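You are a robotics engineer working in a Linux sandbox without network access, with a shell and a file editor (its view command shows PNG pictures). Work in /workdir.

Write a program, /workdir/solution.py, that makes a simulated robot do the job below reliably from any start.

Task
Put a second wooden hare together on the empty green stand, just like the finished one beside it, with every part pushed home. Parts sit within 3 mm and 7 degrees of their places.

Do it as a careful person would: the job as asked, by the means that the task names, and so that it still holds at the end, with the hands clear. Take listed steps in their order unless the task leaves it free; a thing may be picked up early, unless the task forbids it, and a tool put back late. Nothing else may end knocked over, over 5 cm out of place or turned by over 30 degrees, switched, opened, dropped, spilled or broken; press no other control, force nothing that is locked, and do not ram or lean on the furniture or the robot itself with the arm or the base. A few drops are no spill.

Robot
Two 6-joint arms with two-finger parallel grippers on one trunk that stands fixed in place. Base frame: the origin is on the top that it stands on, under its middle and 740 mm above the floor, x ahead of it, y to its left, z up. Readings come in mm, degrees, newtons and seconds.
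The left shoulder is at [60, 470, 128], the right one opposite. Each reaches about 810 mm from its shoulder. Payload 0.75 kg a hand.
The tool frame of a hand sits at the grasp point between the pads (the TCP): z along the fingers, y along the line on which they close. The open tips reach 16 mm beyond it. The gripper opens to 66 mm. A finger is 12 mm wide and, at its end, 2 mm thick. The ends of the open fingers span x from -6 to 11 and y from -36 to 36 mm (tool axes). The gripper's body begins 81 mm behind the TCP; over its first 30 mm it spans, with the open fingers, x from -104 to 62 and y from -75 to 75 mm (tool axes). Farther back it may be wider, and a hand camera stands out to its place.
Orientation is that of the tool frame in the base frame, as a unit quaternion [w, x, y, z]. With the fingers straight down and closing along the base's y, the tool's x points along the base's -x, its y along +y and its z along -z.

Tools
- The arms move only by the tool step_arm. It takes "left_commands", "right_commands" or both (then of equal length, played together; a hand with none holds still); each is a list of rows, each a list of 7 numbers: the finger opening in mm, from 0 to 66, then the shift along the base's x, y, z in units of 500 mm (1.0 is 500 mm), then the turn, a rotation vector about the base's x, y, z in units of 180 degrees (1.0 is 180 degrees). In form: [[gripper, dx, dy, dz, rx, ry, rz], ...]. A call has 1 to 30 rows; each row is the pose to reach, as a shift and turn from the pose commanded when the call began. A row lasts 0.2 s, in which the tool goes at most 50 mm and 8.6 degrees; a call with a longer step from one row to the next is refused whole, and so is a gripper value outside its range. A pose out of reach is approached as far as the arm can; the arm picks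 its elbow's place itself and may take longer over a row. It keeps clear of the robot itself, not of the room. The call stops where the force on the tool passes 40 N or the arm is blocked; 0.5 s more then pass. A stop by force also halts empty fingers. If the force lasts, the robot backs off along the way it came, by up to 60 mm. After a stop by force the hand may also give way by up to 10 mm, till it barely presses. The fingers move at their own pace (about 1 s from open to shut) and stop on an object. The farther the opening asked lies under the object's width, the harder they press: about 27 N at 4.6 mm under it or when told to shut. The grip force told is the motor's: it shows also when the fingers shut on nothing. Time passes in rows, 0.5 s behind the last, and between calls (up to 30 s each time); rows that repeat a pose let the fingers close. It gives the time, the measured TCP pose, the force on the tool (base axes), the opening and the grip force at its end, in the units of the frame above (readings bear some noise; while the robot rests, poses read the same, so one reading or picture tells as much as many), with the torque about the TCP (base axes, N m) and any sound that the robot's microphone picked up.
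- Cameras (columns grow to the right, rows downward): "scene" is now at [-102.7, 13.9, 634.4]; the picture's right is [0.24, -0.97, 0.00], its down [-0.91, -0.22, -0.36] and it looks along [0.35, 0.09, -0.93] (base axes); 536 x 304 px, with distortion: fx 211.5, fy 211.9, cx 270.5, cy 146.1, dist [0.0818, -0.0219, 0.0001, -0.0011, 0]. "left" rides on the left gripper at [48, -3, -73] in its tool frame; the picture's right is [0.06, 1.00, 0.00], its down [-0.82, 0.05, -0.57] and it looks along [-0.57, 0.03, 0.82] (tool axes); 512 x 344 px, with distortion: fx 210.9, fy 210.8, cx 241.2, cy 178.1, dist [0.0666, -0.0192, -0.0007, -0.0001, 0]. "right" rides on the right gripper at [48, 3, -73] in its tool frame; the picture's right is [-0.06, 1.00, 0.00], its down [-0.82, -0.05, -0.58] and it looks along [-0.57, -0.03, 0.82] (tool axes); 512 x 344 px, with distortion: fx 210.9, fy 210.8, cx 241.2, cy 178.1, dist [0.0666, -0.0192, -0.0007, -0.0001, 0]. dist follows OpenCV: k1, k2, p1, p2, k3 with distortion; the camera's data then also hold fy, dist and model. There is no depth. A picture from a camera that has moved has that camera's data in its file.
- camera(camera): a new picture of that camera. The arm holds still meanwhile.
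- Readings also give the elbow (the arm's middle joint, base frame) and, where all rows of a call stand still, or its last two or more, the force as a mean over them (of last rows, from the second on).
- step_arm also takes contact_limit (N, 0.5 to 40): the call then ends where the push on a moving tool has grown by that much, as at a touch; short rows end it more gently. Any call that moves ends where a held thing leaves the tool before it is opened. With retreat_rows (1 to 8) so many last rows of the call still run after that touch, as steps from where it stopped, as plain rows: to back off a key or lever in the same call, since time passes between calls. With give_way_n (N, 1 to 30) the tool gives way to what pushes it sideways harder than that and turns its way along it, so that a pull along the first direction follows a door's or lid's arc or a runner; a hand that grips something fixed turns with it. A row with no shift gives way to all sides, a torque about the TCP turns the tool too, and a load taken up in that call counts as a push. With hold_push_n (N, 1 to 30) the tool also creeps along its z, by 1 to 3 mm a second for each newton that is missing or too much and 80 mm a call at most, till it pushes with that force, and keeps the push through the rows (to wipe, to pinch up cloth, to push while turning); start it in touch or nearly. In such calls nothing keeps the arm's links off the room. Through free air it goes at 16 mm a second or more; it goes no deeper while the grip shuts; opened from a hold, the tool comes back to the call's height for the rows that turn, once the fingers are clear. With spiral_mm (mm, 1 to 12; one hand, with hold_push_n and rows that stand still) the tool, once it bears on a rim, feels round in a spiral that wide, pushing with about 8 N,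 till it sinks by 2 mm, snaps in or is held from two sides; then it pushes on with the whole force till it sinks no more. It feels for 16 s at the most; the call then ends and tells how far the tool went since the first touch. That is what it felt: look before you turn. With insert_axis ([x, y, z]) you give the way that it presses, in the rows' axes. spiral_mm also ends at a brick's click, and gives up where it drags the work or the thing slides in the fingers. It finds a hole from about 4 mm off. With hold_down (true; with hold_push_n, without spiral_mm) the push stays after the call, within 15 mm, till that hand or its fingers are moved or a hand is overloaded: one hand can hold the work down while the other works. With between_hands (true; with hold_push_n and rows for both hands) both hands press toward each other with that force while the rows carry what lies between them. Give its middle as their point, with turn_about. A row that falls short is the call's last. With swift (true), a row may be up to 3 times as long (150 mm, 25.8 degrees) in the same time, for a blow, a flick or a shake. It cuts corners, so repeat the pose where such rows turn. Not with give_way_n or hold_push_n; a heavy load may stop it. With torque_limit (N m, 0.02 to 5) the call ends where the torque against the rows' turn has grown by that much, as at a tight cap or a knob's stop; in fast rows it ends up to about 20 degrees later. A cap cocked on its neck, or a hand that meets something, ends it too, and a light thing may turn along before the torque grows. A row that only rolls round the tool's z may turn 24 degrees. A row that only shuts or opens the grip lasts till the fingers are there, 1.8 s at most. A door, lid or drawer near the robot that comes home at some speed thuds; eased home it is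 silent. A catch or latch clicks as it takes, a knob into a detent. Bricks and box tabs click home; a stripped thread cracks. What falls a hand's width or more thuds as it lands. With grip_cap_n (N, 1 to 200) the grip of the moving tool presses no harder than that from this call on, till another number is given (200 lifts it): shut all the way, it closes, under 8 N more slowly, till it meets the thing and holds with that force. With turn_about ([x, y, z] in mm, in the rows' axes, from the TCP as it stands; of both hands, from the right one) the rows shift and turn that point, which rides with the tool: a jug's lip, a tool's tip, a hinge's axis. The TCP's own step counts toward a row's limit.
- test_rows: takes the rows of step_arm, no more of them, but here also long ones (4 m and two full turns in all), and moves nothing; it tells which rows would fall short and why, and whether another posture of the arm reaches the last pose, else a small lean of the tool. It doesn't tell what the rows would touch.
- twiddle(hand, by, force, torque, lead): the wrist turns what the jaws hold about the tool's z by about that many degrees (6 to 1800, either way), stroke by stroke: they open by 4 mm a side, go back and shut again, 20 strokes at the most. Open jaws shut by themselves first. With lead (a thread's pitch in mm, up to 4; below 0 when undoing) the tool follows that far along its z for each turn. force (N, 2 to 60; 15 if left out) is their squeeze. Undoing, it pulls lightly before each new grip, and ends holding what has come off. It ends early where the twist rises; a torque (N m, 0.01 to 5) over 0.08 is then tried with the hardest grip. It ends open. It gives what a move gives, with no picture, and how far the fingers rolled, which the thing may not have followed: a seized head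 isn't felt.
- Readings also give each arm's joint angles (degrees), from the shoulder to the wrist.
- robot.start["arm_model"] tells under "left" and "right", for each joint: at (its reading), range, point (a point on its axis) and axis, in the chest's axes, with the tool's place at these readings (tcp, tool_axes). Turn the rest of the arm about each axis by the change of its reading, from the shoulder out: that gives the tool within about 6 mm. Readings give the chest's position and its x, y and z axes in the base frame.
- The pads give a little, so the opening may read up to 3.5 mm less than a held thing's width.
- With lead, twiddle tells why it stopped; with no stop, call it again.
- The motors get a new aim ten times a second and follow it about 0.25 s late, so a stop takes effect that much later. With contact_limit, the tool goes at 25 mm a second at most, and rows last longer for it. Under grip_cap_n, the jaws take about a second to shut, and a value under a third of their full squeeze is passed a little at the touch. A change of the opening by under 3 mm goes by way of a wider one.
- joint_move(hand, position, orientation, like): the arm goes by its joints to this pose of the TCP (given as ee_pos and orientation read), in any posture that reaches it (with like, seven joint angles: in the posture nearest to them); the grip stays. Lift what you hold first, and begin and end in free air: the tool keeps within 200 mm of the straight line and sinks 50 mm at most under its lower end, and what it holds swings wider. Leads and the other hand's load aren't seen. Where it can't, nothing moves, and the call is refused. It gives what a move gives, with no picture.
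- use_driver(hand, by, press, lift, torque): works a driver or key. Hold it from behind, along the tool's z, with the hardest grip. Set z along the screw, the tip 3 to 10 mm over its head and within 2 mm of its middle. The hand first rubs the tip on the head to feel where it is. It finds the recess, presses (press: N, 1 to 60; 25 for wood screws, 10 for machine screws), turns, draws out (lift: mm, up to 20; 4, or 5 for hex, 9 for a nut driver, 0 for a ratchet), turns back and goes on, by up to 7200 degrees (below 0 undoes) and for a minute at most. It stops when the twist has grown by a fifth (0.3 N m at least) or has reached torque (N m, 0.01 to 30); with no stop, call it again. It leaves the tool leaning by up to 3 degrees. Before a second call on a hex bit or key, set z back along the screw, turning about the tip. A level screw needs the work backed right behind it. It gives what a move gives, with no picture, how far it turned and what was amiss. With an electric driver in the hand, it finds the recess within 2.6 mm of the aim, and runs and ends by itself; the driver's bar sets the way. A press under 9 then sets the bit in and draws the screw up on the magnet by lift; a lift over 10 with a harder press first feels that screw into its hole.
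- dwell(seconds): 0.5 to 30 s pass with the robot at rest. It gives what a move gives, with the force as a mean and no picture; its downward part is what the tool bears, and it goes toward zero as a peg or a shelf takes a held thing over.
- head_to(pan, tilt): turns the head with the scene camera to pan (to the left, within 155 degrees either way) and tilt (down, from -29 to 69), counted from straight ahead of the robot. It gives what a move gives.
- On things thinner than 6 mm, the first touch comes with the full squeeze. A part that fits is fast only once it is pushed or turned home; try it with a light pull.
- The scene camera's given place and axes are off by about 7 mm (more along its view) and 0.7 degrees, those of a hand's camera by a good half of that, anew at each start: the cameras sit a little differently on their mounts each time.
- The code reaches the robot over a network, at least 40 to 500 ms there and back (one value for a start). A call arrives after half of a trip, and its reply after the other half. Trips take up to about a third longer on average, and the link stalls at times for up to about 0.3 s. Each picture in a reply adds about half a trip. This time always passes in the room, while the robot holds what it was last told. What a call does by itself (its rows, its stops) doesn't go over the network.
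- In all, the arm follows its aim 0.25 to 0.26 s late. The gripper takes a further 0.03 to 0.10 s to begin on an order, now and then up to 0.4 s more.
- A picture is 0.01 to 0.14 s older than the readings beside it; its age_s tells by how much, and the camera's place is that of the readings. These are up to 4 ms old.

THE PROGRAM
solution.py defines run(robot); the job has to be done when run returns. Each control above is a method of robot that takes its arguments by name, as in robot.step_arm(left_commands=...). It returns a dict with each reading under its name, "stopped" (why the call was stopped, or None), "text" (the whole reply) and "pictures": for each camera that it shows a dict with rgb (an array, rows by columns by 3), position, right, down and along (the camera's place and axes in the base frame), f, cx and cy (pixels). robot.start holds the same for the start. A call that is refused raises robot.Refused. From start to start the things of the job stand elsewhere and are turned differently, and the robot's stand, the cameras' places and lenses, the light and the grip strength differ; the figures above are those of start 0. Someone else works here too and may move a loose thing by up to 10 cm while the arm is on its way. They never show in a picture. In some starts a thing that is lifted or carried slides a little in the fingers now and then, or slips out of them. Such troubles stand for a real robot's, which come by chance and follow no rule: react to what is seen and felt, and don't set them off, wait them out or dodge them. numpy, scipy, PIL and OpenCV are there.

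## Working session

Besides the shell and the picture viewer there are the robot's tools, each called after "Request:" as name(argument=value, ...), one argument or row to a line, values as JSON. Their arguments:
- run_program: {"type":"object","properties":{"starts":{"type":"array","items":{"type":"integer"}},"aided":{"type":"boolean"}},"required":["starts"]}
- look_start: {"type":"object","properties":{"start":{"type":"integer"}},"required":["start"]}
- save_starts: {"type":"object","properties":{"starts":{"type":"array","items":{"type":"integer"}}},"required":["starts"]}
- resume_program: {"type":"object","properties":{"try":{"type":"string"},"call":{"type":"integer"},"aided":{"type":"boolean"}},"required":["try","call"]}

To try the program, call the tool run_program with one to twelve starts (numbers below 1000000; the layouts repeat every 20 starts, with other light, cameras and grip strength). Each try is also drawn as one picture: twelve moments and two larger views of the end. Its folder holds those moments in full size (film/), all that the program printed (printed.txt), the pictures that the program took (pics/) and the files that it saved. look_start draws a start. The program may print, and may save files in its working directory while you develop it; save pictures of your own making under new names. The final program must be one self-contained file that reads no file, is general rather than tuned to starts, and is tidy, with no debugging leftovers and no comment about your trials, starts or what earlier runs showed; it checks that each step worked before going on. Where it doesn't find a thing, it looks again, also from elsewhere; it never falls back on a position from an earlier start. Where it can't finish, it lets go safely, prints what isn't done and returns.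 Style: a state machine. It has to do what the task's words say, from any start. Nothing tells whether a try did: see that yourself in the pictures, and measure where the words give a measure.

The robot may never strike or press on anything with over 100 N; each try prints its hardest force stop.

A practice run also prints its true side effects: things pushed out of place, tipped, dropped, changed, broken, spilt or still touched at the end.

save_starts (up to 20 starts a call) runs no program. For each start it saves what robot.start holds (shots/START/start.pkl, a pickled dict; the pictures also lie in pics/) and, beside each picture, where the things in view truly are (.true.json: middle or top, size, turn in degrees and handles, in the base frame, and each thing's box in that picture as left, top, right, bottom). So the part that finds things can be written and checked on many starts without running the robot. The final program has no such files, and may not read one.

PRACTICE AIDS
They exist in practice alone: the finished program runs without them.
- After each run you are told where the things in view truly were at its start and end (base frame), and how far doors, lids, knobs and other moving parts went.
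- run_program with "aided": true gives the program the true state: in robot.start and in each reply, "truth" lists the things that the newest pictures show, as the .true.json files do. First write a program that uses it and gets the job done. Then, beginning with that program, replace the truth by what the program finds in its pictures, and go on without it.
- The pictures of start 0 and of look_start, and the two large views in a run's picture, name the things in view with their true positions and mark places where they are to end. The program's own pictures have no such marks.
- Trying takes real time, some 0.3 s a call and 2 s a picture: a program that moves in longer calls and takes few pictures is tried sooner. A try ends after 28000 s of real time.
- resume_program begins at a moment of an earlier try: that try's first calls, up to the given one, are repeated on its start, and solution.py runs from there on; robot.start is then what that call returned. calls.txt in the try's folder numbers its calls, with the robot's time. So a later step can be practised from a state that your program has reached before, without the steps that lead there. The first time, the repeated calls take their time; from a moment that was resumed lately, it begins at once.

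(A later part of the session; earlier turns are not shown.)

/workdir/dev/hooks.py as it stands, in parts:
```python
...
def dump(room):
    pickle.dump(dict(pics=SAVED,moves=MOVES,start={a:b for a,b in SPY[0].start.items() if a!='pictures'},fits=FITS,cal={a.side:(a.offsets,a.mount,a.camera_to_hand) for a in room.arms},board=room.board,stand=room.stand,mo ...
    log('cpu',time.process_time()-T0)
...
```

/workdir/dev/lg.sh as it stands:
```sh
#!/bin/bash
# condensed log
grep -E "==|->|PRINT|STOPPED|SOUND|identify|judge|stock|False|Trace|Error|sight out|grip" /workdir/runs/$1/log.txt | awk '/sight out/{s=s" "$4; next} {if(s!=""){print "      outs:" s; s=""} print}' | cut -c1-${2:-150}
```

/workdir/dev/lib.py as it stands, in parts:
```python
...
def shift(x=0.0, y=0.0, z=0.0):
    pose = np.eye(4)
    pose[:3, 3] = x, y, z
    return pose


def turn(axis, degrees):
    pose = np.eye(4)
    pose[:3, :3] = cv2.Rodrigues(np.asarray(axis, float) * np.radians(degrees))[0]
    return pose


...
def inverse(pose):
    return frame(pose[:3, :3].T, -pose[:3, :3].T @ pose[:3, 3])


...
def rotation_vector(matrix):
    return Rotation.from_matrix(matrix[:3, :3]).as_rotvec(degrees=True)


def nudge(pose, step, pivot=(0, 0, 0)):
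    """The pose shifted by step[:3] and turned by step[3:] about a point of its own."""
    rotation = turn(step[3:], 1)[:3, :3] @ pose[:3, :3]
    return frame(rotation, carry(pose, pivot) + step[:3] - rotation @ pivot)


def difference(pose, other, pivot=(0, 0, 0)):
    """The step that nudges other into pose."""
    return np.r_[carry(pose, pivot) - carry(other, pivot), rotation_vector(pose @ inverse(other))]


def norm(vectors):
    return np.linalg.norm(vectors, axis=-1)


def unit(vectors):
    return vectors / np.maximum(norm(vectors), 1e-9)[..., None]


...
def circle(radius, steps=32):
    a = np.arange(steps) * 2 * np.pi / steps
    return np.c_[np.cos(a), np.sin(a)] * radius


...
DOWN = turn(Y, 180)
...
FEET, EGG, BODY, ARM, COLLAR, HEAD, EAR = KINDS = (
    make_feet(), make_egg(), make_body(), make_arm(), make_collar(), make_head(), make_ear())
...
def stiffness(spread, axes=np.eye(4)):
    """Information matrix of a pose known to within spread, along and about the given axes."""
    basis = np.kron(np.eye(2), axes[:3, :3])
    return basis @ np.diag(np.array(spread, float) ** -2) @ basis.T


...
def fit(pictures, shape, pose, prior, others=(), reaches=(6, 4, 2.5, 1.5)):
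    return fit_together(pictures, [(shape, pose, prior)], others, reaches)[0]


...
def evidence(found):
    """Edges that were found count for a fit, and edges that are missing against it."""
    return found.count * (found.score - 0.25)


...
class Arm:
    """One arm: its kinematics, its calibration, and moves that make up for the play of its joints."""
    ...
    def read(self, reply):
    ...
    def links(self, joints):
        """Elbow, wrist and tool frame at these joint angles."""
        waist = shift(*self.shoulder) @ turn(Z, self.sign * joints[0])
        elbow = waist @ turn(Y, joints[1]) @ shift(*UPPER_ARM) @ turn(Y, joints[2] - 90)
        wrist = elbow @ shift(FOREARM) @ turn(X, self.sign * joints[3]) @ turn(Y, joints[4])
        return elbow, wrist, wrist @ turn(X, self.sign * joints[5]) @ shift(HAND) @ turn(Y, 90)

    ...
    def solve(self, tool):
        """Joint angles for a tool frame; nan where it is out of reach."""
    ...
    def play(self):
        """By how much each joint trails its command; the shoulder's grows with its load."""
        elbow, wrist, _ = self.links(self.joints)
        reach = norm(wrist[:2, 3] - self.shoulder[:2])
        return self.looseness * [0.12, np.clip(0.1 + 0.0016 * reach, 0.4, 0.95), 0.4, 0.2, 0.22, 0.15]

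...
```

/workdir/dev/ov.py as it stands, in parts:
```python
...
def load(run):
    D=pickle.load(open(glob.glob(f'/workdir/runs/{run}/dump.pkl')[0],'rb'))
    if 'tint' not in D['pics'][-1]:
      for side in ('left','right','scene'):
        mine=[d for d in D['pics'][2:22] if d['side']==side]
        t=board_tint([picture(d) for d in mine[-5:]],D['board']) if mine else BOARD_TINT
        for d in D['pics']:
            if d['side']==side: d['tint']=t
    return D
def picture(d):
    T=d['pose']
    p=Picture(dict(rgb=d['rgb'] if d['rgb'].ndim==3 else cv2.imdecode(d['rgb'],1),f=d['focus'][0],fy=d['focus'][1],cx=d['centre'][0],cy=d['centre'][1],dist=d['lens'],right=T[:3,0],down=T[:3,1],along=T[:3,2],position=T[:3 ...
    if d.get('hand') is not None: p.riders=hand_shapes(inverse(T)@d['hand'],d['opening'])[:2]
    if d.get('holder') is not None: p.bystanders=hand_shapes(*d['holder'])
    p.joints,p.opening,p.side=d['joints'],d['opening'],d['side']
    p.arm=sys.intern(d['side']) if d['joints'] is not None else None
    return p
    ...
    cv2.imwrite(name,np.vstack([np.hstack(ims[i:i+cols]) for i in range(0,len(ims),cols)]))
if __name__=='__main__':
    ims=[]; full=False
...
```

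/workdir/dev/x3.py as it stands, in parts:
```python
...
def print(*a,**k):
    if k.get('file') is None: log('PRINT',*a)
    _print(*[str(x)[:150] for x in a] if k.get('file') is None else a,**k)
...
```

View /workdir/v/a.png

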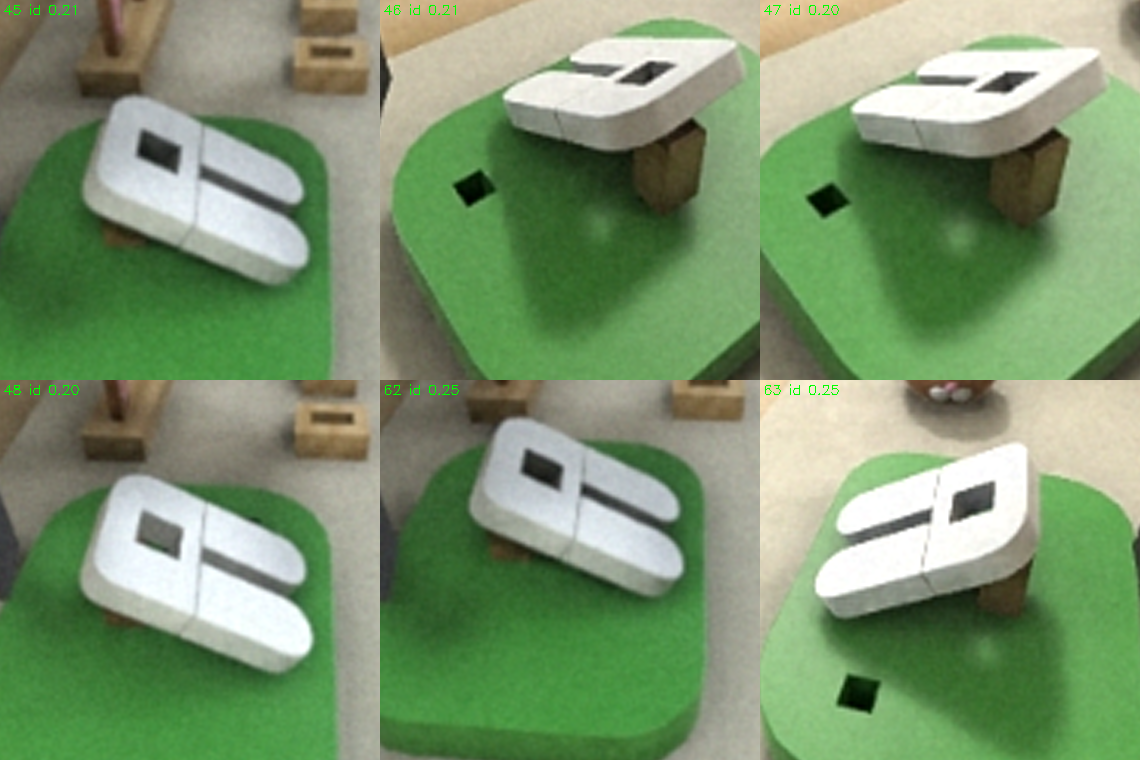

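```bash
cd /workdir; for s in 29 34 39; do echo "--- $s"; awk '/== approach/{k=$NF} /== enter/{e=1; c=""} e&&/creep left/{c=c" | "$4" st"$6$7$8$9} e&&/sight out/{print k, $0, c; e=0}' runs/019_start$s/log.txt | sed -e 's/  */ /g' -e 's/calls//g' | cut -c1-190; done; grep -E "identify body|peg " runs/019_start39/log.txt | cut -c1-150
```

```text
--- 29
feet [128] sight out 24.21 aside [0.57 0.65 0. ] turn [ 0.65 -0.29 0.04] | 0.6 st[0.0.-0.55] | 3.2 st[0.010.02-4.02]
feet [143] sight out 19.07 aside [ 0.15 -0.01 0. ] turn [ 0.02 0.59 -0.32] | -0.6 st[0.0.-0.11] | -1.1 st[0.0.-0.41]
egg [195] sight out 4.77 aside [-0.33 -0.73 0. ] turn [-0.7 -0.34 -0.9 ] | 0.6 st[-0.-0.01-1.56] | -0.3 st[-0.-0.01-1.73]
body [243] sight out 15.91 aside [ 0.42 -0.46 0. ] turn [-1.01 -1.78 0.02] | -2.9 st[0.0.-0.4] | 4.2 st[0.010.01-6.53]
body [258] sight out 12.04 aside [ 0.4 -0.31 0. ] turn [-0.35 -0.25 -0.37] | 0.5 st[0.0.-0.55] | 0.5 st[0.0.-1.15]
arm [302] sight out 10.14 aside [-0.46 0. 0.08] turn [-2.17 -0.85 0.63] | 0.4 st[0.-0.180. | 0.4 st[0.-0.180.
arm [315] sight out 8.50 aside [0.14 0. 0.41] turn [-1.81 0.15 0.26] | -0.2 st[0.-0.10. | 0.2 st[0.-0.10.
arm [363] sight out 9.97 aside [0.53 0. 0.64] turn [-3.74 1.91 -3.47] | -0.4 st[0.0.16-0. | 0.4 st[0.011.55-0.01]
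arm [379] sight out 8.57 aside [-0.25 0. -0.38] turn [ 0.35 0.69 -1.17] | 0.6 st[0.0.0.] | 0.4 st[-0.0.4-0.]
collar [422] sight out 19.99 aside [ 0.41 -1.37 0. ] turn [ 0.13 -0.16 0.3 ] | -0.8 st[0.0.0.] | 3.9 st[-0.0.02-3.76]
collar [440] sight out 20.63 aside [-1.05 0.32 0. ] turn [-1.95 -0.41 0.25] | -1.8 st[0.-0.-0.47] | 4.5 st[0.06-0.01-7.08]
collar [461] sight out 20.56 aside [-1.42 -1.47 0. ] turn [-0.77 -1.21 -3.12] | -0.6 st[0.010.-0.75] | 4.8 st[0.080.01-7.68]
collar [478] sight out 20.46 aside [-1.3 0.14 0. ] turn [-0.81 0.36 3.6 ] | -0.5 st[0.01-0.-0.96] | 4.3 st[0.04-0.02-4.86]
collar [495] sight out 15.19 aside [0.03 0.97 0. ] turn [ 0.88 -1.04 -0.22] | -0.3 st[0.0.0.] | 0.1 st[0.-0.-0.74]
head [546] sight out 11.01 aside [-0.37 -0.08 0. ] turn [ 1.71 -1.37 0.07] | 0.2 st[0.0.0.] | 3.4 st[0.02-0.02-4.1
head [561] sight out 11.68 aside [0.03 0.28 0. ] turn [-0.12 0.53 -0.04] | -2.7 st[0.0.0.] | 3.6 st[0.02-0.02-3.42]
head [576] sight out 12.16 aside [0.38 0.47 0. ] turn [ 0.99 -1.12 -4.21] | -0.8 st[0.-0.-0.06] | 4.0 st[0.03-0.04-6.35]
head [594] sight out 11.55 aside [-0.03 0.33 0. ] turn [ 0.36 -1.2 3.72] | 0.1 st[0.0.0.] | 3.4 st[0.02-0.01-4.12]
head [607] sight out 4.41 aside [ 0.25 -0.62 0. ] turn [-0.98 0.95 0.36] | 0.3 st[0.0.0.] | -3.0 st[0.-0.-0.06]
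ear [656] sight out 6.88 aside [ 0.01 -0.49 0. ] turn [-1.24 -0.43 -1.15] | -0.8 st[0.0.0.] | 0.2 st[-0.-0.-0.23]
ear [708] sight out 10.42 aside [ 1.62 -0.94 0. ] turn [-2.11 -0.18 0.44] | -3.7 st[-0.-0.-0.3] | 3.6 st[-0.04-0.03-8.78]
ear [726] sight out 8.13 aside [ 0.05 -0.73 0. ] turn [-1.06 -0.68 1.96] | -1.1 st[0.0.0.] | 0.3 st[-0.01-0.02-4.15]
--- 34
feet [151] sight out 21.13 aside [-0.06 -0.2 0. ] turn [1.43 0.35 0.35] | -0.8 st[-0.0.-0.34] | 0.2 st[-0.0.-1.44]
egg [220] sight out 4.73 aside [ 0.04 -0.28 0. ] turn [2.77 0.71 0.35] | 0.6 st[0.-0.-0.5] | -0.9 st[0.01-0.-0.72]
body [273] sight out 10.19 aside [0.45 0.27 0. ] turn [2.49 0.29 0.26] | -1.0 st[-0.0.-0.31] | -1.5 st[-0.0.01-0.83]
arm [344] sight out 10.03 aside [-0.26 0. 0.1 ] turn [-2.84 0.49 -1.92] | -0.4 st[-0.02-0.660.] | 1.8 st[-0.22-7.870.03]
arm [358] sight out 8.97 aside [-0.32 0. 0.5 ] turn [-0.36 -0.06 -2. ] | 0.5 st[0.0.0.] | 0.4 st[0.0.0.]
arm [401] sight out 9.78 aside [0.4 0. 0.53] turn [-0.31 -0.63 1.69] | 0.3 st[0.0.0.] | 0.4 st[-0.0.14-0.]
arm [420] sight out 8.79 aside [0.67 0. 0.89] turn [-1.07 0.74 0.34] | -1.1 st[0.0.0.] | -0.8 st[0.010.62-0.
collar [485] sight out 14.94 aside [-0.22 -1.16 0. ] turn [2.46 0.15 0.59] | 0.4 st[0.0.-0.36] | -0.7 st[0.020.01-1.97]
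head [541] sight out 6.52 aside [-0.25 -0.19 0. ] turn [-0.58 -1.08 0.59] | -0.2 st[-0.0.01-0.95] | -1.0 st[-0.0.01-1.]
ear [587] sight out 7.46 aside [-0.37 -0.78 0. ] turn [0.06 0.39 0.41] | 0.6 st[-0.0.0.73] | 0.6 st[-0.0.0.73]
ear [649] sight out 5.60 aside [-0.19 0.04 0. ] turn [-0.67 -0.85 0.46] | -1.3 st[0.0.-0.67] | -1.0 st[0.0.-1.1]
--- 39
feet [137] sight out 21.99 aside [0.01 0.03 0. ] turn [0.15 0.68 0.15] | -1.3 st[0.-0.-0.27] | 3.3 st[0.02-0.03-5.73]
egg [193] sight out 10.51 aside [-2.2 -1.9 0. ] turn [ 0.94 0.16 -6.73] | -2.0 st[0.0.0.] | 4.9 st[-0.02-0.01-3.49]
egg [212] sight out 9.46 aside [ 0.11 -0.06 0. ] turn [ 0.41 -0.74 -2.11] | 0.2 st[0.0.0.] | 3.9 st[-0.02-0.02-4.41]
egg [229] sight out 9.84 aside [-0.09 -1.18 0. ] turn [-0.58 0.33 -4.44] | -0.4 st[0.0.0.] | 4.2 st[-0.03-0.01-3.31]
egg [245] sight out 9.39 aside [ 0.51 -0.43 0. ] turn [-0.59 1.64 1.18] | -0.1 st[-0.-0.-0.59] | 3.6 st[-0.04-0.03-7.11]
egg [264] sight out 4.88 aside [ 0.66 -0.34 0. ] turn [ 0.12 -0.39 -0.01] | 0.1 st[-0.-0.-0.37] | -0.7 st[-0.-0.-0.37]
body [323] sight out 12.73 aside [-0.22 0.26 0. ] turn [ 1.22 -1.12 -0.24] | -1.8 st[0.-0.-0.38] | 0.6 st[0.03-0.01-4.3
arm [387] sight out 10.57 aside [0.09 0. 0.24] turn [-4.14 0.77 -0.3 ] | 0.7 st[0.0.0.] | 2.9 st[-0.628.260.01]
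arm [402] sight out 8.87 aside [-0.24 0. 1.18] turn [-2.04 -0.89 0.43] | 0.2 st[-0.020.34-0.] | 0.6 st[-0.091.44-0.01]
arm [458] sight out 7.22 aside [0.34 0. 1.07] turn [ 0.09 0.81 -0.96] | -0.6 st[0.01-0.160. | 0.0 st[0.01-0.190.
collar [497] sight out 20.41 aside [ 1.26 -1.17 0. ] turn [-1.23 0.25 -0.41] | 0.2 st[0.0.0.] | 3.8 st[-0.040.05-3.19]
collar [510] sight out 17.06 aside [0.43 0.43 0. ] turn [-0.15 -0.23 0.65] | -0.6 st[0.0.0.] | 3.2 st[-0.040.07-3.5]
head [563] sight out 7.97 aside [-0.18 0.25 0. ] turn [ 0.54 -0.42 0.34] | -0.6 st[0.01-0.-0.62] | -0.1 st[0.02-0.01-1.85]
ear [614] sight out 6.46 aside [0.29 0.77 0. ] turn [ 1.62 -0.94 -0. ] | -0.9 st[0.0.0.] | -0.3 st[0.-0.-0.18]
ear [661] sight out 7.78 aside [ 0.16 -0.95 0. ] turn [-1.68 -0.75 -0.18] | -0.3 st[-0.-0.0.02] | 0.6 st[-0.01-0.02-2.76]
[75]    identify body at [ 228. -172.   18.] [ 218.7 -203.6   35.7] h-24.0 t91.0 0.13/335 pic[28, 29] 3.2s
[80]    identify body at [ 272. -308.   12.] [ 264.2 -277.4    2.2] h91.4 t0.6 0.52/333 pic[30, 31] 2.7s
[179]    peg 5.6 0.69/25 now 3.1 true [1.0]
[183]    peg -0.4 0.68/38 now 0.1 true [-2.0]
[186]    peg -0.6 0.60/42 now 0.2 true [-1.0]
[193]    peg -6.4 0.49/40 now -5.7 true [0.0]
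[198]    peg 4.7 0.61/42 now 6.3 true [7.0]
[201]    peg 0.9 0.55/42 now 2.2 true [1.0]
[212]    peg -2.1 0.56/27 now -1.3 true [0.0]
[217]    peg 0.9 0.65/41 now -1.8 true [-2.0]
[229]    peg -1.3 0.57/30 now -3.8 true [-3.0]
[234]    peg 1.0 0.60/43 now 5.7 true [6.0]
[245]    peg -3.8 0.48/27 now 2.3 true [6.0]
[250]    peg 6.6 0.64/42 now 7.8 true [5.0]
[253]    peg -1.7 0.60/41 now 2.5 true [1.0]
[264]    peg -0.0 0.00/0 now 4.3 true [3.0]
[269]    peg -0.0 0.00/0 now 4.4 true [4.0]
```

View /workdir/v/a.png

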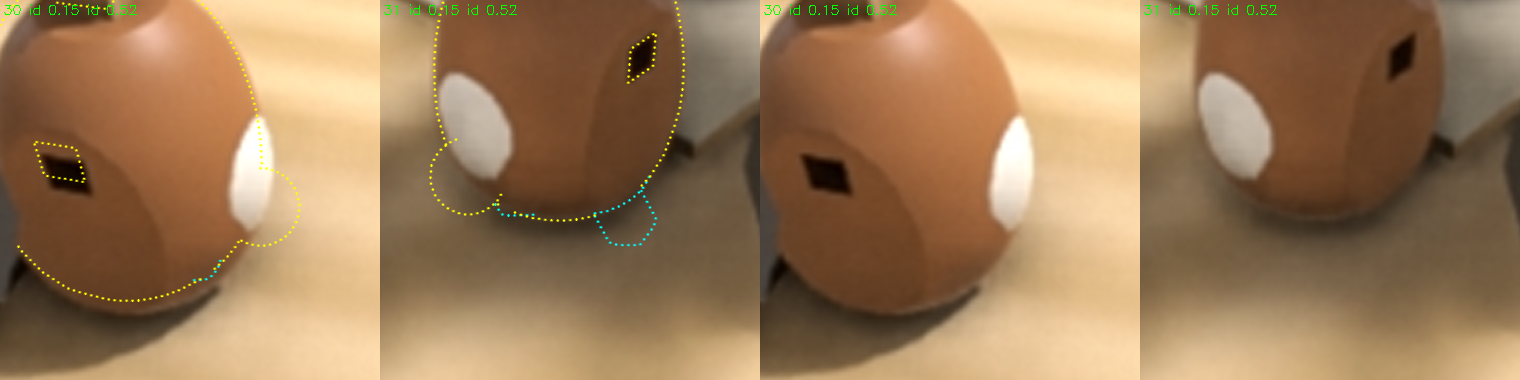

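```bash
cd /workdir/dev; export OMP_NUM_THREADS=1; cat > tw1.py <<'E'
from ov import *
for run in sys.argv[1:]:
    D=load(run); print(run); seen=set()
    for kind in (BODY,HEAD):
      line=''
      for f in D['fits']:
        key=(kind.name,tuple(f['pics']))
        if f['name']==kind.name and key not in seen and (f['score']>.3 or f['tag']=='held'):
            seen.add(key); P=[picture(D['pics'][i]) for i in f['pics']]
            pr=stiffness((3,3,2,4,4,8))
            a=fit(P,kind.shape,f['pose'],pr); b=fit(P,kind.shape,f['pose']@turn(Z,180),pr)
            line+=f" {f['tag'][0]}{f['pics'][-1]}:{evidence(a):.0f}/{evidence(b):.0f}"
      print(' ',kind.name,line)
E
python tw1.py 019_start39 019_start29 019_start34
```

```text
019_start39
  body  i31:82/105 l95:45/68 l96:59/87 h97:56/91 h99:48/80 h101:36/71 h103:48/84 h105:45/79 h107:38/67 h109:32/62 h111:35/63 j113:58/81 b119:32/48 b121:14/30 b123:-15/5 b125:17/33 b127:-12/3 b129:4/19 b139:12/27 b141:15/31 b143:38/52 b145:56/71 b153:20/22 b155:20/21 b157:13/17 b159:24/29 b161:13/20 b163:7/16 b171:-13/-10 b173:-12/-9 b175:-14/-9 b177:-15/3 j211:-35/-5 j217:-27/2
  head  i29:70/63 l167:73/57 l168:69/49 h169:78/48 h171:96/65 h173:93/64 h175:112/74 h177:110/74 j179:118/91 b185:84/75 b187:71/60 b189:61/49 b191:61/49 b199:38/27 b201:26/14 b203:20/9 b205:20/8 j211:83/51 j217:88/63
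019_start29
  body  i31:86/64 l71:57/41 l72:72/48 h73:54/24 h75:89/42 h77:47/6 h79:59/17 h81:59/20 h83:73/32 h85:66/27 h87:60/22 h89:39/1 j91:92/65 b97:33/23 b99:13/3 b101:5/-4 b103:21/10 b105:6/-4 b107:4/-9 b115:54/21 b117:36/8 b119:39/8 b121:47/17 b123:31/2 b125:36/9 b133:2/-3 b135:6/2 b137:1/-3 b139:-3/-8 b141:0/-5 b143:7/2 b145:1/-2 b147:-1/-6 b149:2/-1 b151:0/-4 b153:14/10 b155:3/-2 b157:6/1 b165:-3/-9 b167:-4/-12 b169:-5/-12 b171:-4/-11 b173:-4/-12 b175:-7/-14 b177:-3/-11 b179:-9/-15 b181:-3/-6 b183:-7/-14 b185:-8/-15 b187:-3/-9 b189:-11/-18 b191:-8/-16 j229:-31/-55 j235:-32/-61
  head  i29:71/51 l161:67/58 l162:68/57 h163:70/51 h165:80/63 h167:85/67 h169:66/51 h171:73/57 h173:81/61 h175:72/57 h177:88/68 h179:75/57 h181:80/59 h183:83/63 h185:70/53 h187:83/62 h189:61/52 h191:66/56 j193:61/54 b199:96/79 b201:89/75 b203:63/46 b205:61/44 b213:28/16 b215:26/14 b217:24/16 b219:25/15 b221:16/7 b223:13/3 j229:75/50 j235:74/53
019_start34
  body  i32:107/81 l79:45/40 l80:41/35 h81:35/29 h83:55/42 h85:45/33 h87:50/40 h89:49/37 h91:42/29 h93:39/26 h95:38/27 j97:74/65 b103:49/26 b105:42/14 b107:45/20 b109:49/19 b111:45/17 b113:48/21 b115:80/51 b123:44/26 b125:17/1 b127:13/0 b129:28/13 b131:4/-10 b133:26/9 b146:31/24 b148:12/8 b150:24/18 b152:13/10 b154:14/5 b162:20/15 b164:21/8 b166:19/10 b168:12/-1 b170:11/-6 j208:-5/-30 j214:3/-23
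  head  i30:93/83 l158:84/73 l159:92/79 h160:96/84 h162:99/68 h164:99/69 h166:99/69 h168:91/62 h170:100/68 j172:110/87 b178:99/92 b180:93/77 b182:81/64 b184:79/61 b186:77/59 b188:74/59 b196:43/31 b198:41/33 b200:38/27 b202:36/24 j208:85/63 j214:86/65
```

```bash
cd /workdir/dev; export OMP_NUM_THREADS=1; tail -3 ../runs/019_start27/log.txt | cut -c1-150; cat > fz.py <<'E'
from lib import *
import pickle,sys,glob
np.set_printoptions(suppress=True,linewidth=220,precision=1)
for f in sorted(glob.glob('/workdir/runs/01[69]_*/dump.pkl')):
    D=pickle.load(open(f,'rb')); out=f.split('/')[-2]
    for side in ('left','right'):
        F=[];last=None
        for n,k,r in D['moves']:
            if side+'_commands' not in k: continue
            p=np.array(r[side+'_ee_pos']); rows=np.array(k[side+'_commands'])
            if last is not None and p[2]-last[2]<-15 and len(rows)>2: F.append(r[side+'_force'])
            last=p
        F=np.array(F); out+=f' | {side[0]} Fz {np.percentile(F[:,2],[0,10,50,90,100])} Fxy {np.percentile(norm(F[:,:2]),[50,90,100])}'
    print(out)
E
python fz.py
```

```text
[444]    judge collar 0 out 0.52 0.57/177 pic[140, 141] 0.2s
[444] == choose t=792 cpu=298 
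[450]   stock pic 142 lost [] missing []Traceback (most recent call last):
  File "/workdir/dev/fz.py", line 8, in <module>
    for n,k,r in D['moves']:
                 ~^^^^^^^^^
KeyError: 'moves'
```

```bash
cd /workdir/dev; export OMP_NUM_THREADS=1; sed -i 's/01\[69\]_/01[79]_/' fz.py; python fz.py; ./lg.sh 019_start27 120 | grep -E "outs|PRINT|STOP|approach|judge" | tr '\n' ' ' | sed -e 's/  */ /g' | cut -c1-1200
```

```text
017_start14 | l Fz [-3.2 -3.2 -3.2 -3.2 -3.2] Fxy [5.7 5.7 5.7] | r Fz [-1.5 -1.5 -1.5 -1.5 -1.5] Fxy [5.5 6.1 6.3]
017_start15 | l Fz [-3.3 -3.3 -3.3 -3.3 -3.3] Fxy [6.6 6.6 6.6] | r Fz [-2.7 -2.6 -2.2 -1.8 -1.7] Fxy [5.8 6.  6. ]
017_start7 | l Fz [-3. -3. -3. -3. -3.] Fxy [6.8 6.8 6.8] | r Fz [-2.5 -2.5 -2.3 -2.1 -2.1] Fxy [5.1 5.2 5.2]
017_start9 | l Fz [-2.2 -2.2 -2.2 -2.2 -2.2] Fxy [6.2 6.2 6.2] | r Fz [-3.  -2.9 -2.6 -2.4 -2.3] Fxy [5.6 5.6 5.6]
019_start29 | l Fz [-1.5 -0.6  1.2  2.3  3.1] Fxy [1.2 4.7 7.8] | r Fz [-2.  -1.2  1.3  2.3  2.8] Fxy [1.1 6.4 7.6]
019_start34 | l Fz [-1.6 -1.   0.9  2.3  2.7] Fxy [3.9 6.7 9.1] | r Fz [-2.  -0.5  1.1  2.3  3.4] Fxy [2.  6.  8.9]
019_start35 | l Fz [-1.7 -0.8  1.6  2.4  2.6] Fxy [1.3 4.9 7.8] | r Fz [-2.6 -0.9  0.2  1.7  2.1] Fxy [4.7 7.3 8.3]
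019_start39 | l Fz [-1.9 -0.6  1.4  2.3  2.7] Fxy [1.8 6.2 8.6] | r Fz [-2.9 -1.6  1.   2.4  2.6] Fxy [1.9 6.  9.1]
[108] == approach t=277 cpu=80 feet outs: 49.09 outs: 30.91 outs: 19.49 outs: -0.02 [142] judge feet 0 out 0.08 0.50/301 pic[50, 51] 0.1s [156] == approach t=347 cpu=89 egg outs: 28.80 outs: 10.77 14.08 outs: 9.97 outs: 23.64 17.88 outs: 5.83 outs: -0.28 [210] judge egg 0 out -0.31 0.51/346 pic[72, 73] 0.2s [227] == approach t=447 cpu=260 body outs: 26.02 outs: 27.35 outs: 11.58 outs: 0.62 [258] judge body 0 out 0.14 0.53/428 pic[86, 87] 0.2s [276] == approach t=528 cpu=269 arm outs: 29.74 outs: 20.24 outs: 9.12 outs: 0.52 [307] judge arm 0 out 0.49 0.58/44 pic[100, 101] 0.2s [321] == approach t=602 cpu=278 arm outs: 29.48 outs: 20.20 outs: 8.18 outs: 1.18 [358] judge arm 1 out 1.74 0.59/57 pic[114, 115] 0.2s [373] == approach t=684 cpu=284 collar [374] STOPPED stopped in row 9 (right hand): the held thing left the tool; the commanded pose is now the measured one [374] PRINT Setback: the collar slipped out of the fingers [392] == approach t=723 cpu=288 collar outs: 28.07 outs: 30.34 outs: 19.19 outs: 32.89 24.77 outs: 15.37 outs: 0.26 [444] judge collar 0 out 0.52 0.57/177 pic[140, 141] 0.2s 
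```

```bash
cd /workdir/dev; export OMP_NUM_THREADS=1; cat plot.py | head -30; cat > lag1.py <<'E'
from lib import *
import pickle,sys,glob
np.set_printoptions(suppress=True,linewidth=220,precision=2)
def series(run):
    D=pickle.load(open(f'/workdir/runs/{run}/dump.pkl','rb'))
    class R: start=dict(D['start'],pictures=pickle.load(open('/workdir/shots/0/start.pkl','rb'))['pictures'])
    out={}
    for side in ('left','right'):
        a=Arm(R,side); cmd=a.tool(a.joints); rows=[]; qc0=a.joints
        for n,k,r in D['moves']:
            if side+'_commands' not in k: continue
            row=np.array(k[side+'_commands']); q0=a.joints; a.read(r)
            cmds=[nudge(cmd,np.r_[w[1:4]*500,w[4:]*180]) for w in row]; cmd=cmds[-1]
            if r['stopped']: cmd=a.tool(a.joints)
            qs=np.array([qc0]+[a.solve(c) for c in cmds]); qc0=a.solve(cmd)
            elbow,wrist,tool=a.links(a.joints); rad=lambda T:(T[:2,3]-a.shoulder[:2])@unit(wrist[:2,3]-a.shoulder[:2])
            rows.append(dict(n=n,q=a.joints,dq=a.joints-q0,e=qc0-a.joints,qs=qs,rows=len(row),F=a.force,r=(rad(elbow),rad(wrist),rad(tool)),stopped=r['stopped'],tool=tool,play=a.play()))
        out[side]=rows
    return out
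if __name__=='__main__':
    ims=[]
    for run in sys.argv[1:]:
      S=series(run)
      for side in S:
        R=[r for r in S[side] if abs(r['F'][2])<4]; row=[]
        for j,xf,(x0,x1) in ((1,lambda r:r['r'][1],(100,620)),(2,lambda r:r['r'][1]-r['r'][0],(100,320)),(0,lambda r:r['q'][0],(-20,125)),(4,lambda r:r['r'][2]-r['r'][1],(-200,200))):
            im=np.full((220,380,3),255,np.uint8)
            for y in np.arange(-2,2.1,.5): cv2.line(im,(0,int(110-y*55)),(380,int(110-y*55)),(220,220,220) if y else (150,150,150))
            for r in R:
                d=r['dq'][j]; big=r['rows']>8
                col=(200,200,200) if abs(d)<.05 else ((255,0,255) if big else (0,0,255)) if d>0 else ((255,200,0) if big else (255,0,0))
                cv2.circle(im,(int((xf(r)-x0)/(x1-x0)*380),int(110-r['e'][j]*55)),2,col,-1)
            cv2.putText(im,f'{run[-2:]} {side} q{j+1}',(3,12),0,.4,(0,0,0)); row.append(im)
        ims.append(np.hstack(row))
    cv2.imwrite('/workdir/v/a.png',np.vstack(ims))
E
python lag1.py 019_start29 019_start39
```

```text
import numpy as np,cv2
COL=[(0,0,220),(0,150,0),(220,0,0),(0,160,220),(200,0,200),(150,150,0),(0,0,0),(120,120,255)]
def plot(curves,title='',size=(300,220),xl=None,yl=None,line=True):
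    W,H=size; im=np.full((H,W,3),255,np.uint8); X=np.concatenate([c[0] for c in curves]); Y=np.concatenate([c[1] for c in curves])
    x0,x1=xl or (X.min(),X.max()); y0,y1=yl or (Y.min(),Y.max())
    f=lambda x,y:(int(30+(x-x0)/(x1-x0+1e-9)*(W-40)),int(H-18-(y-y0)/(y1-y0+1e-9)*(H-36)))
    for y in np.linspace(y0,y1,5): cv2.line(im,f(x0,y),f(x1,y),(220,220,220)); cv2.putText(im,f'{y:.2g}',(0,f(x0,y)[1]+3),0,.33,(0,0,0))
    for x in np.linspace(x0,x1,5): cv2.line(im,f(x,y0),f(x,y1),(220,220,220)); cv2.putText(im,f'{x:.3g}',(f(x,y0)[0]-10,H-4),0,.33,(0,0,0))
    for k,(x,y) in enumerate(curves):
        P=[f(a,b) for a,b in zip(x,y)]
        for p in P: cv2.circle(im,p,2 if line else 1,COL[k%8],-1)
        if line: cv2.polylines(im,[np.array(P)],False,COL[k%8],1,cv2.LINE_AA)
    cv2.putText(im,title,(35,12),0,.45,(0,0,0)); return im
```

View /workdir/v/a.png

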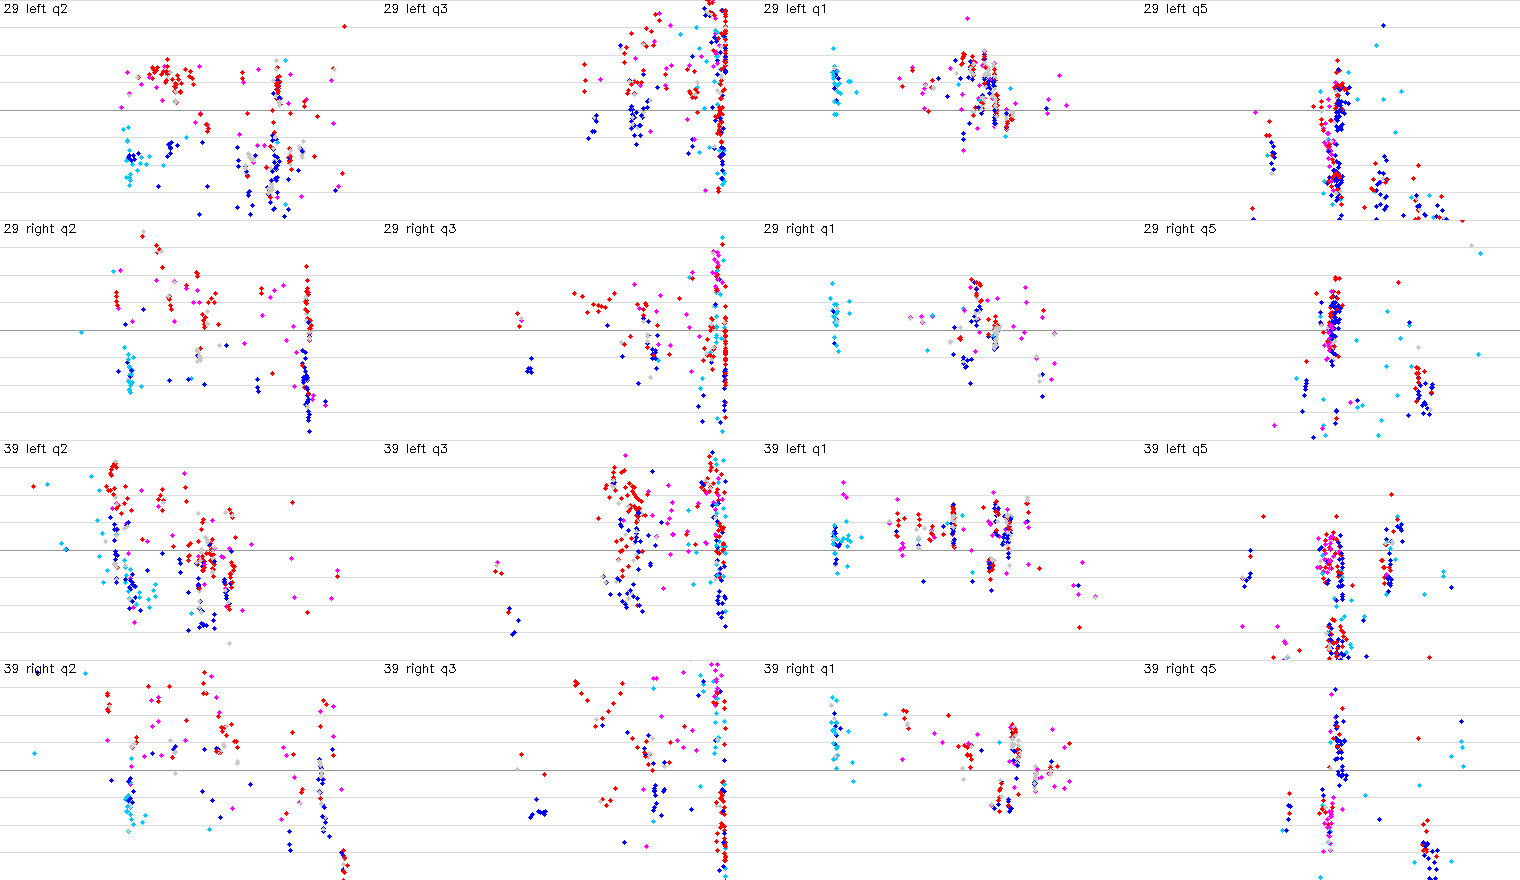

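```bash
cd /workdir/dev; export OMP_NUM_THREADS=1; cat > lag2.py <<'E'
from lib import *
import pickle,sys,glob
np.set_printoptions(suppress=True,linewidth=220,precision=2)
def series(run,side):
    D=pickle.load(open(f'/workdir/runs/{run}/dump.pkl','rb'))
    class R: start=dict(D['start'],pictures=pickle.load(open('/workdir/shots/0/start.pkl','rb'))['pictures'])
    a=Arm(R,side); cmd=T0=a.tool(a.joints); rows=[]
    for n,k,r in D['moves']:
        if side+'_commands' not in k: continue
        w=np.array(k[side+'_commands']); q0=a.joints; a.read(r); prev=cmd
        cmd=nudge(cmd,np.r_[w[-1,1:4]*500,w[-1,4:]*180])
        if r['stopped']: break
        elbow,wrist,tool=a.links(a.joints); rad=lambda T:(T[:2,3]-a.shoulder[:2])@unit(wrist[:2,3]-a.shoulder[:2])
        rows.append(dict(n=n,q=a.joints,dq=a.joints-q0,cmd=cmd,rows=len(w),F=a.force,r=np.array((rad(elbow),rad(wrist),rad(tool))),tool=tool,play=a.play(),g=w[-1,0]))
    return a,T0,rows
def errors(a,R,x):
    return np.array([a.solve(shift(*x[:3])@r['cmd']@turn(x[3:6],1))-r['q'] for r in R])
def analyse(run,side):
    a,T0,R=series(run,side); U=[r for r in R if abs(r['F'][2])<4]
    sg=np.array([np.sign(r['dq'])*(np.abs(r['dq'])>.15) for r in U]); rr=np.array([r['r'] for r in U])/500; pl=np.array([r['play'] for r in U])
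    def res(x,full=False):
        e=errors(a,U,x); out=[]; C=[]
        for j in range(6):
            A=np.c_[sg[:,j]*pl[:,j]]
            if j==1: A=np.c_[A,rr[:,0],rr[:,1],rr[:,2]]
            if j==2: A=np.c_[A,rr[:,1]-rr[:,0],rr[:,2]-rr[:,1]]
            m=(sg[:,j]!=0)&np.isfinite(e[:,j]); c=np.linalg.lstsq(A[m],e[m,j],rcond=None)[0]; out.append(np.where(m,e[:,j]-A@c,0)); C.append((c,e[:,j]-A[:,1:]@c[1:]))
        return (out,C) if full else np.concatenate(out)
    x=least_squares(res,np.zeros(6),loss='soft_l1',f_scale=.2,xtol=1e-3).x; out,C=res(x,True)
    print(run[-2:],side[0],len(U),'x',x,'start',(shift(*x[:3])@T0@turn(x[3:6],1))[:3,3],rotation_vector(T0@turn(x[3:6],1)@inverse(DOWN)),'mad',np.array([1.48*np.median(np.abs(o[o!=0])) for o in out]),'play',np.array([c[0][0] for c in C]),'sag',C[1][0][1:],C[2][0][1:])
    return U,C
if __name__=='__main__':
    ims=[]
    for run in sys.argv[1:]:
      for side in ('left','right'):
        U,C=analyse(run,side); row=[]
        for j in (1,2,0,4):
            im=np.full((220,380,3),255,np.uint8)
            for y in np.arange(-2,2.1,.5): cv2.line(im,(0,int(110-y*55)),(380,int(110-y*55)),(220,220,220) if y else (150,150,150))
            for i,r in enumerate(U):
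                d=r['dq'][j]; big=r['rows']>8
                col=(200,200,200) if abs(d)<.05 else ((255,0,255) if big else (0,0,255)) if d>0 else ((255,200,0) if big else (255,0,0))
                if np.isfinite(C[j][1][i]): cv2.circle(im,(int(i/len(U)*380),int(110-C[j][1][i]*55)),2,col,-1)
            cv2.putText(im,f'{run[-2:]} {side} q{j+1}',(3,12),0,.4,(0,0,0)); row.append(im)
        ims.append(np.hstack(row))
    cv2.imwrite('/workdir/v/a.png',np.vstack(ims))
E
python lag2.py 019_start29 019_start39
```

```text
29 l 296 x [ 0.68 -0.13  7.33  0.89 -0.52 -0.04] start [320.58 147.17 226.53] [-0.2   0.05 -0.3 ] mad [0.15 0.27 0.34 0.19 0.28 0.23] play [0.72 0.77 0.85 0.48 0.66 0.6 ] sag [-0.67 -0.79 -0.01] [-0.74 -0.7 ]
29 r 201 x [ 0.4  -0.23  6.64 -0.67 -0.76  0.1 ] start [ 355.9  -217.83  226.14] [ 0.21 -0.07  0.13] mad [0.2  0.26 0.38 0.26 0.28 0.35] play [1.37 0.77 0.99 0.54 0.92 0.81] sag [-0.29 -2.15  1.06] [-0.69 -0.57]
39 l 261 x [ 0.46  0.12  6.48  0.4  -0.93 -0.05] start [408.76 289.42 225.68] [ 0.06 -0.13 -0.18] mad [0.21 0.24 0.32 0.23 0.28 0.31] play [1.03 0.74 1.   0.69 0.81 0.78] sag [-0.7  -0.46 -0.42] [-0.74 -0.1 ]
39 r 191 x [-0.29 -0.31  9.76 -1.12 -0.56 -0.06] start [346.81 -61.41 227.46] [ 0.2  -0.09  0.29] mad [0.21 0.28 0.38 0.19 0.34 0.32] play [0.79 0.77 0.84 0.49 0.77 0.6 ] sag [-0.97 -0.26 -0.47] [-0.79 -0.54]
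```

View /workdir/v/a.png

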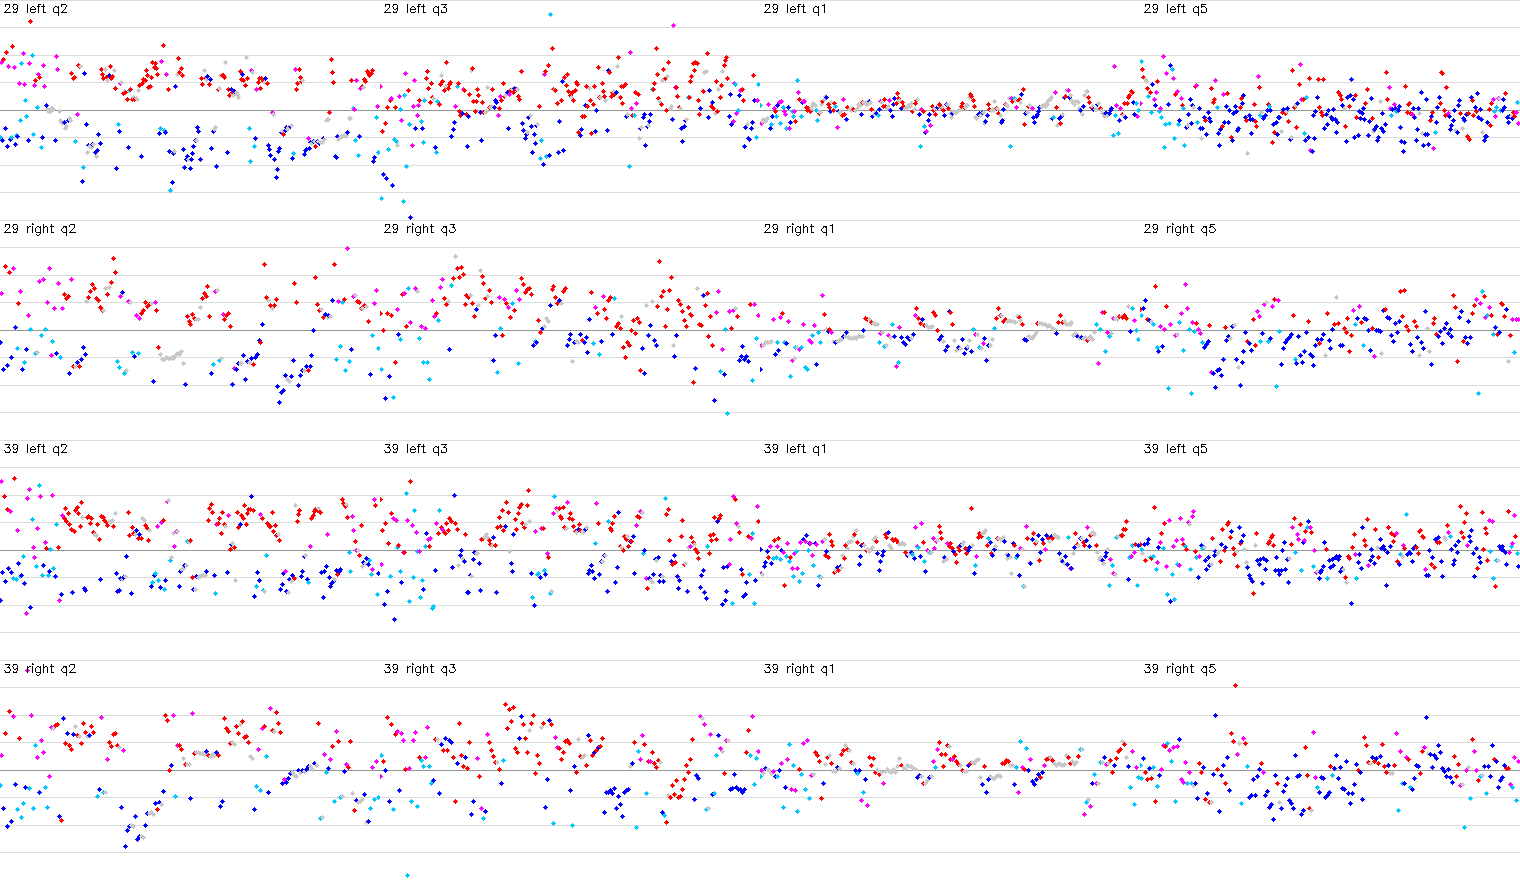

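```bash
cd /workdir/dev; export OMP_NUM_THREADS=1; cat > lag3.py <<'E'
from lib import *
import pickle,sys,glob
np.set_printoptions(suppress=True,linewidth=220,precision=2)
def series(run,side):
    D=pickle.load(open(f'/workdir/runs/{run}/dump.pkl','rb'))
    class R: start=dict(D['start'],pictures=pickle.load(open('/workdir/shots/0/start.pkl','rb'))['pictures'])
    a=Arm(R,side); rows=[]
    for n,k,r in D['moves']:
        q0=a.joints; a.read(r)
        if side+'_commands' not in k: continue
        w=np.array(k[side+'_commands']); T=a.tool(a.joints)
        J=np.array([difference(a.tool(a.joints+.1*e),T)/.1 for e in np.eye(6)]); J[:,:3]*=57.3/1000
        tau=-J@np.r_[r[side+'_force'],r[side+'_moment']]
        elbow,wrist,tool=a.links(a.joints); rad=lambda T:(T[:2,3]-a.shoulder[:2])@unit(wrist[:2,3]-a.shoulder[:2])
        rows.append(dict(n=n,q=a.joints,dq=a.joints-q0,rows=len(w),F=a.force,tau=tau,r=np.array((rad(elbow),rad(wrist),rad(tool))),play=a.play(),g=w[-1,0],step=np.r_[w[-1,1:4]*500,w[-1,4:]*180],T=T,keys=list(r)))
    return a,rows
if __name__=='__main__':
    ims=[]
    for run in sys.argv[1:]:
      for side in ('left','right'):
        a,U=series(run,side); row=[]
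        for j,sc,xf in ((1,25,lambda i,r:(r['r'][1]-100)/520),(2,45,lambda i,r:i/len(U)),(0,90,lambda i,r:i/len(U)),(4,400,lambda i,r:i/len(U))):
            im=np.full((220,380,3),255,np.uint8)
            for y in np.arange(-4,4.1,1): cv2.line(im,(0,int(110-y*sc)),(380,int(110-y*sc)),(220,220,220) if y else (150,150,150))
            for i,r in enumerate(U):
                d=r['dq'][j]; big=r['rows']>8
                col=(200,200,200) if abs(d)<.05 else ((255,0,255) if big else (0,0,255)) if d>0 else ((255,200,0) if big else (255,0,0))
                cv2.circle(im,(int(xf(i,r)*380),int(110-r['tau'][j]*sc)),2,col,-1)
            cv2.putText(im,f'{run[-2:]} {side} q{j+1}',(3,12),0,.4,(0,0,0)); row.append(im)
        ims.append(np.hstack(row))
    print(U[5]['keys'])
    cv2.imwrite('/workdir/v/a.png',np.vstack(ims))
E
python lag3.py 019_start29 019_start39
```

```text
['stopped', 'time', 'left_ee_pos', 'left_orientation', 'left_force', 'left_moment', 'left_gripper_width', 'left_gripper_force', 'left_joint angles', 'left_elbow', 'right_ee_pos', 'right_orientation', 'right_force', 'right_moment', 'right_gripper_width', 'right_gripper_force', 'right_joint angles', 'right_elbow', "right joints allow a turn about the tool's z of", 'chest position', 'chest axes', 'head pan, tilt']
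```

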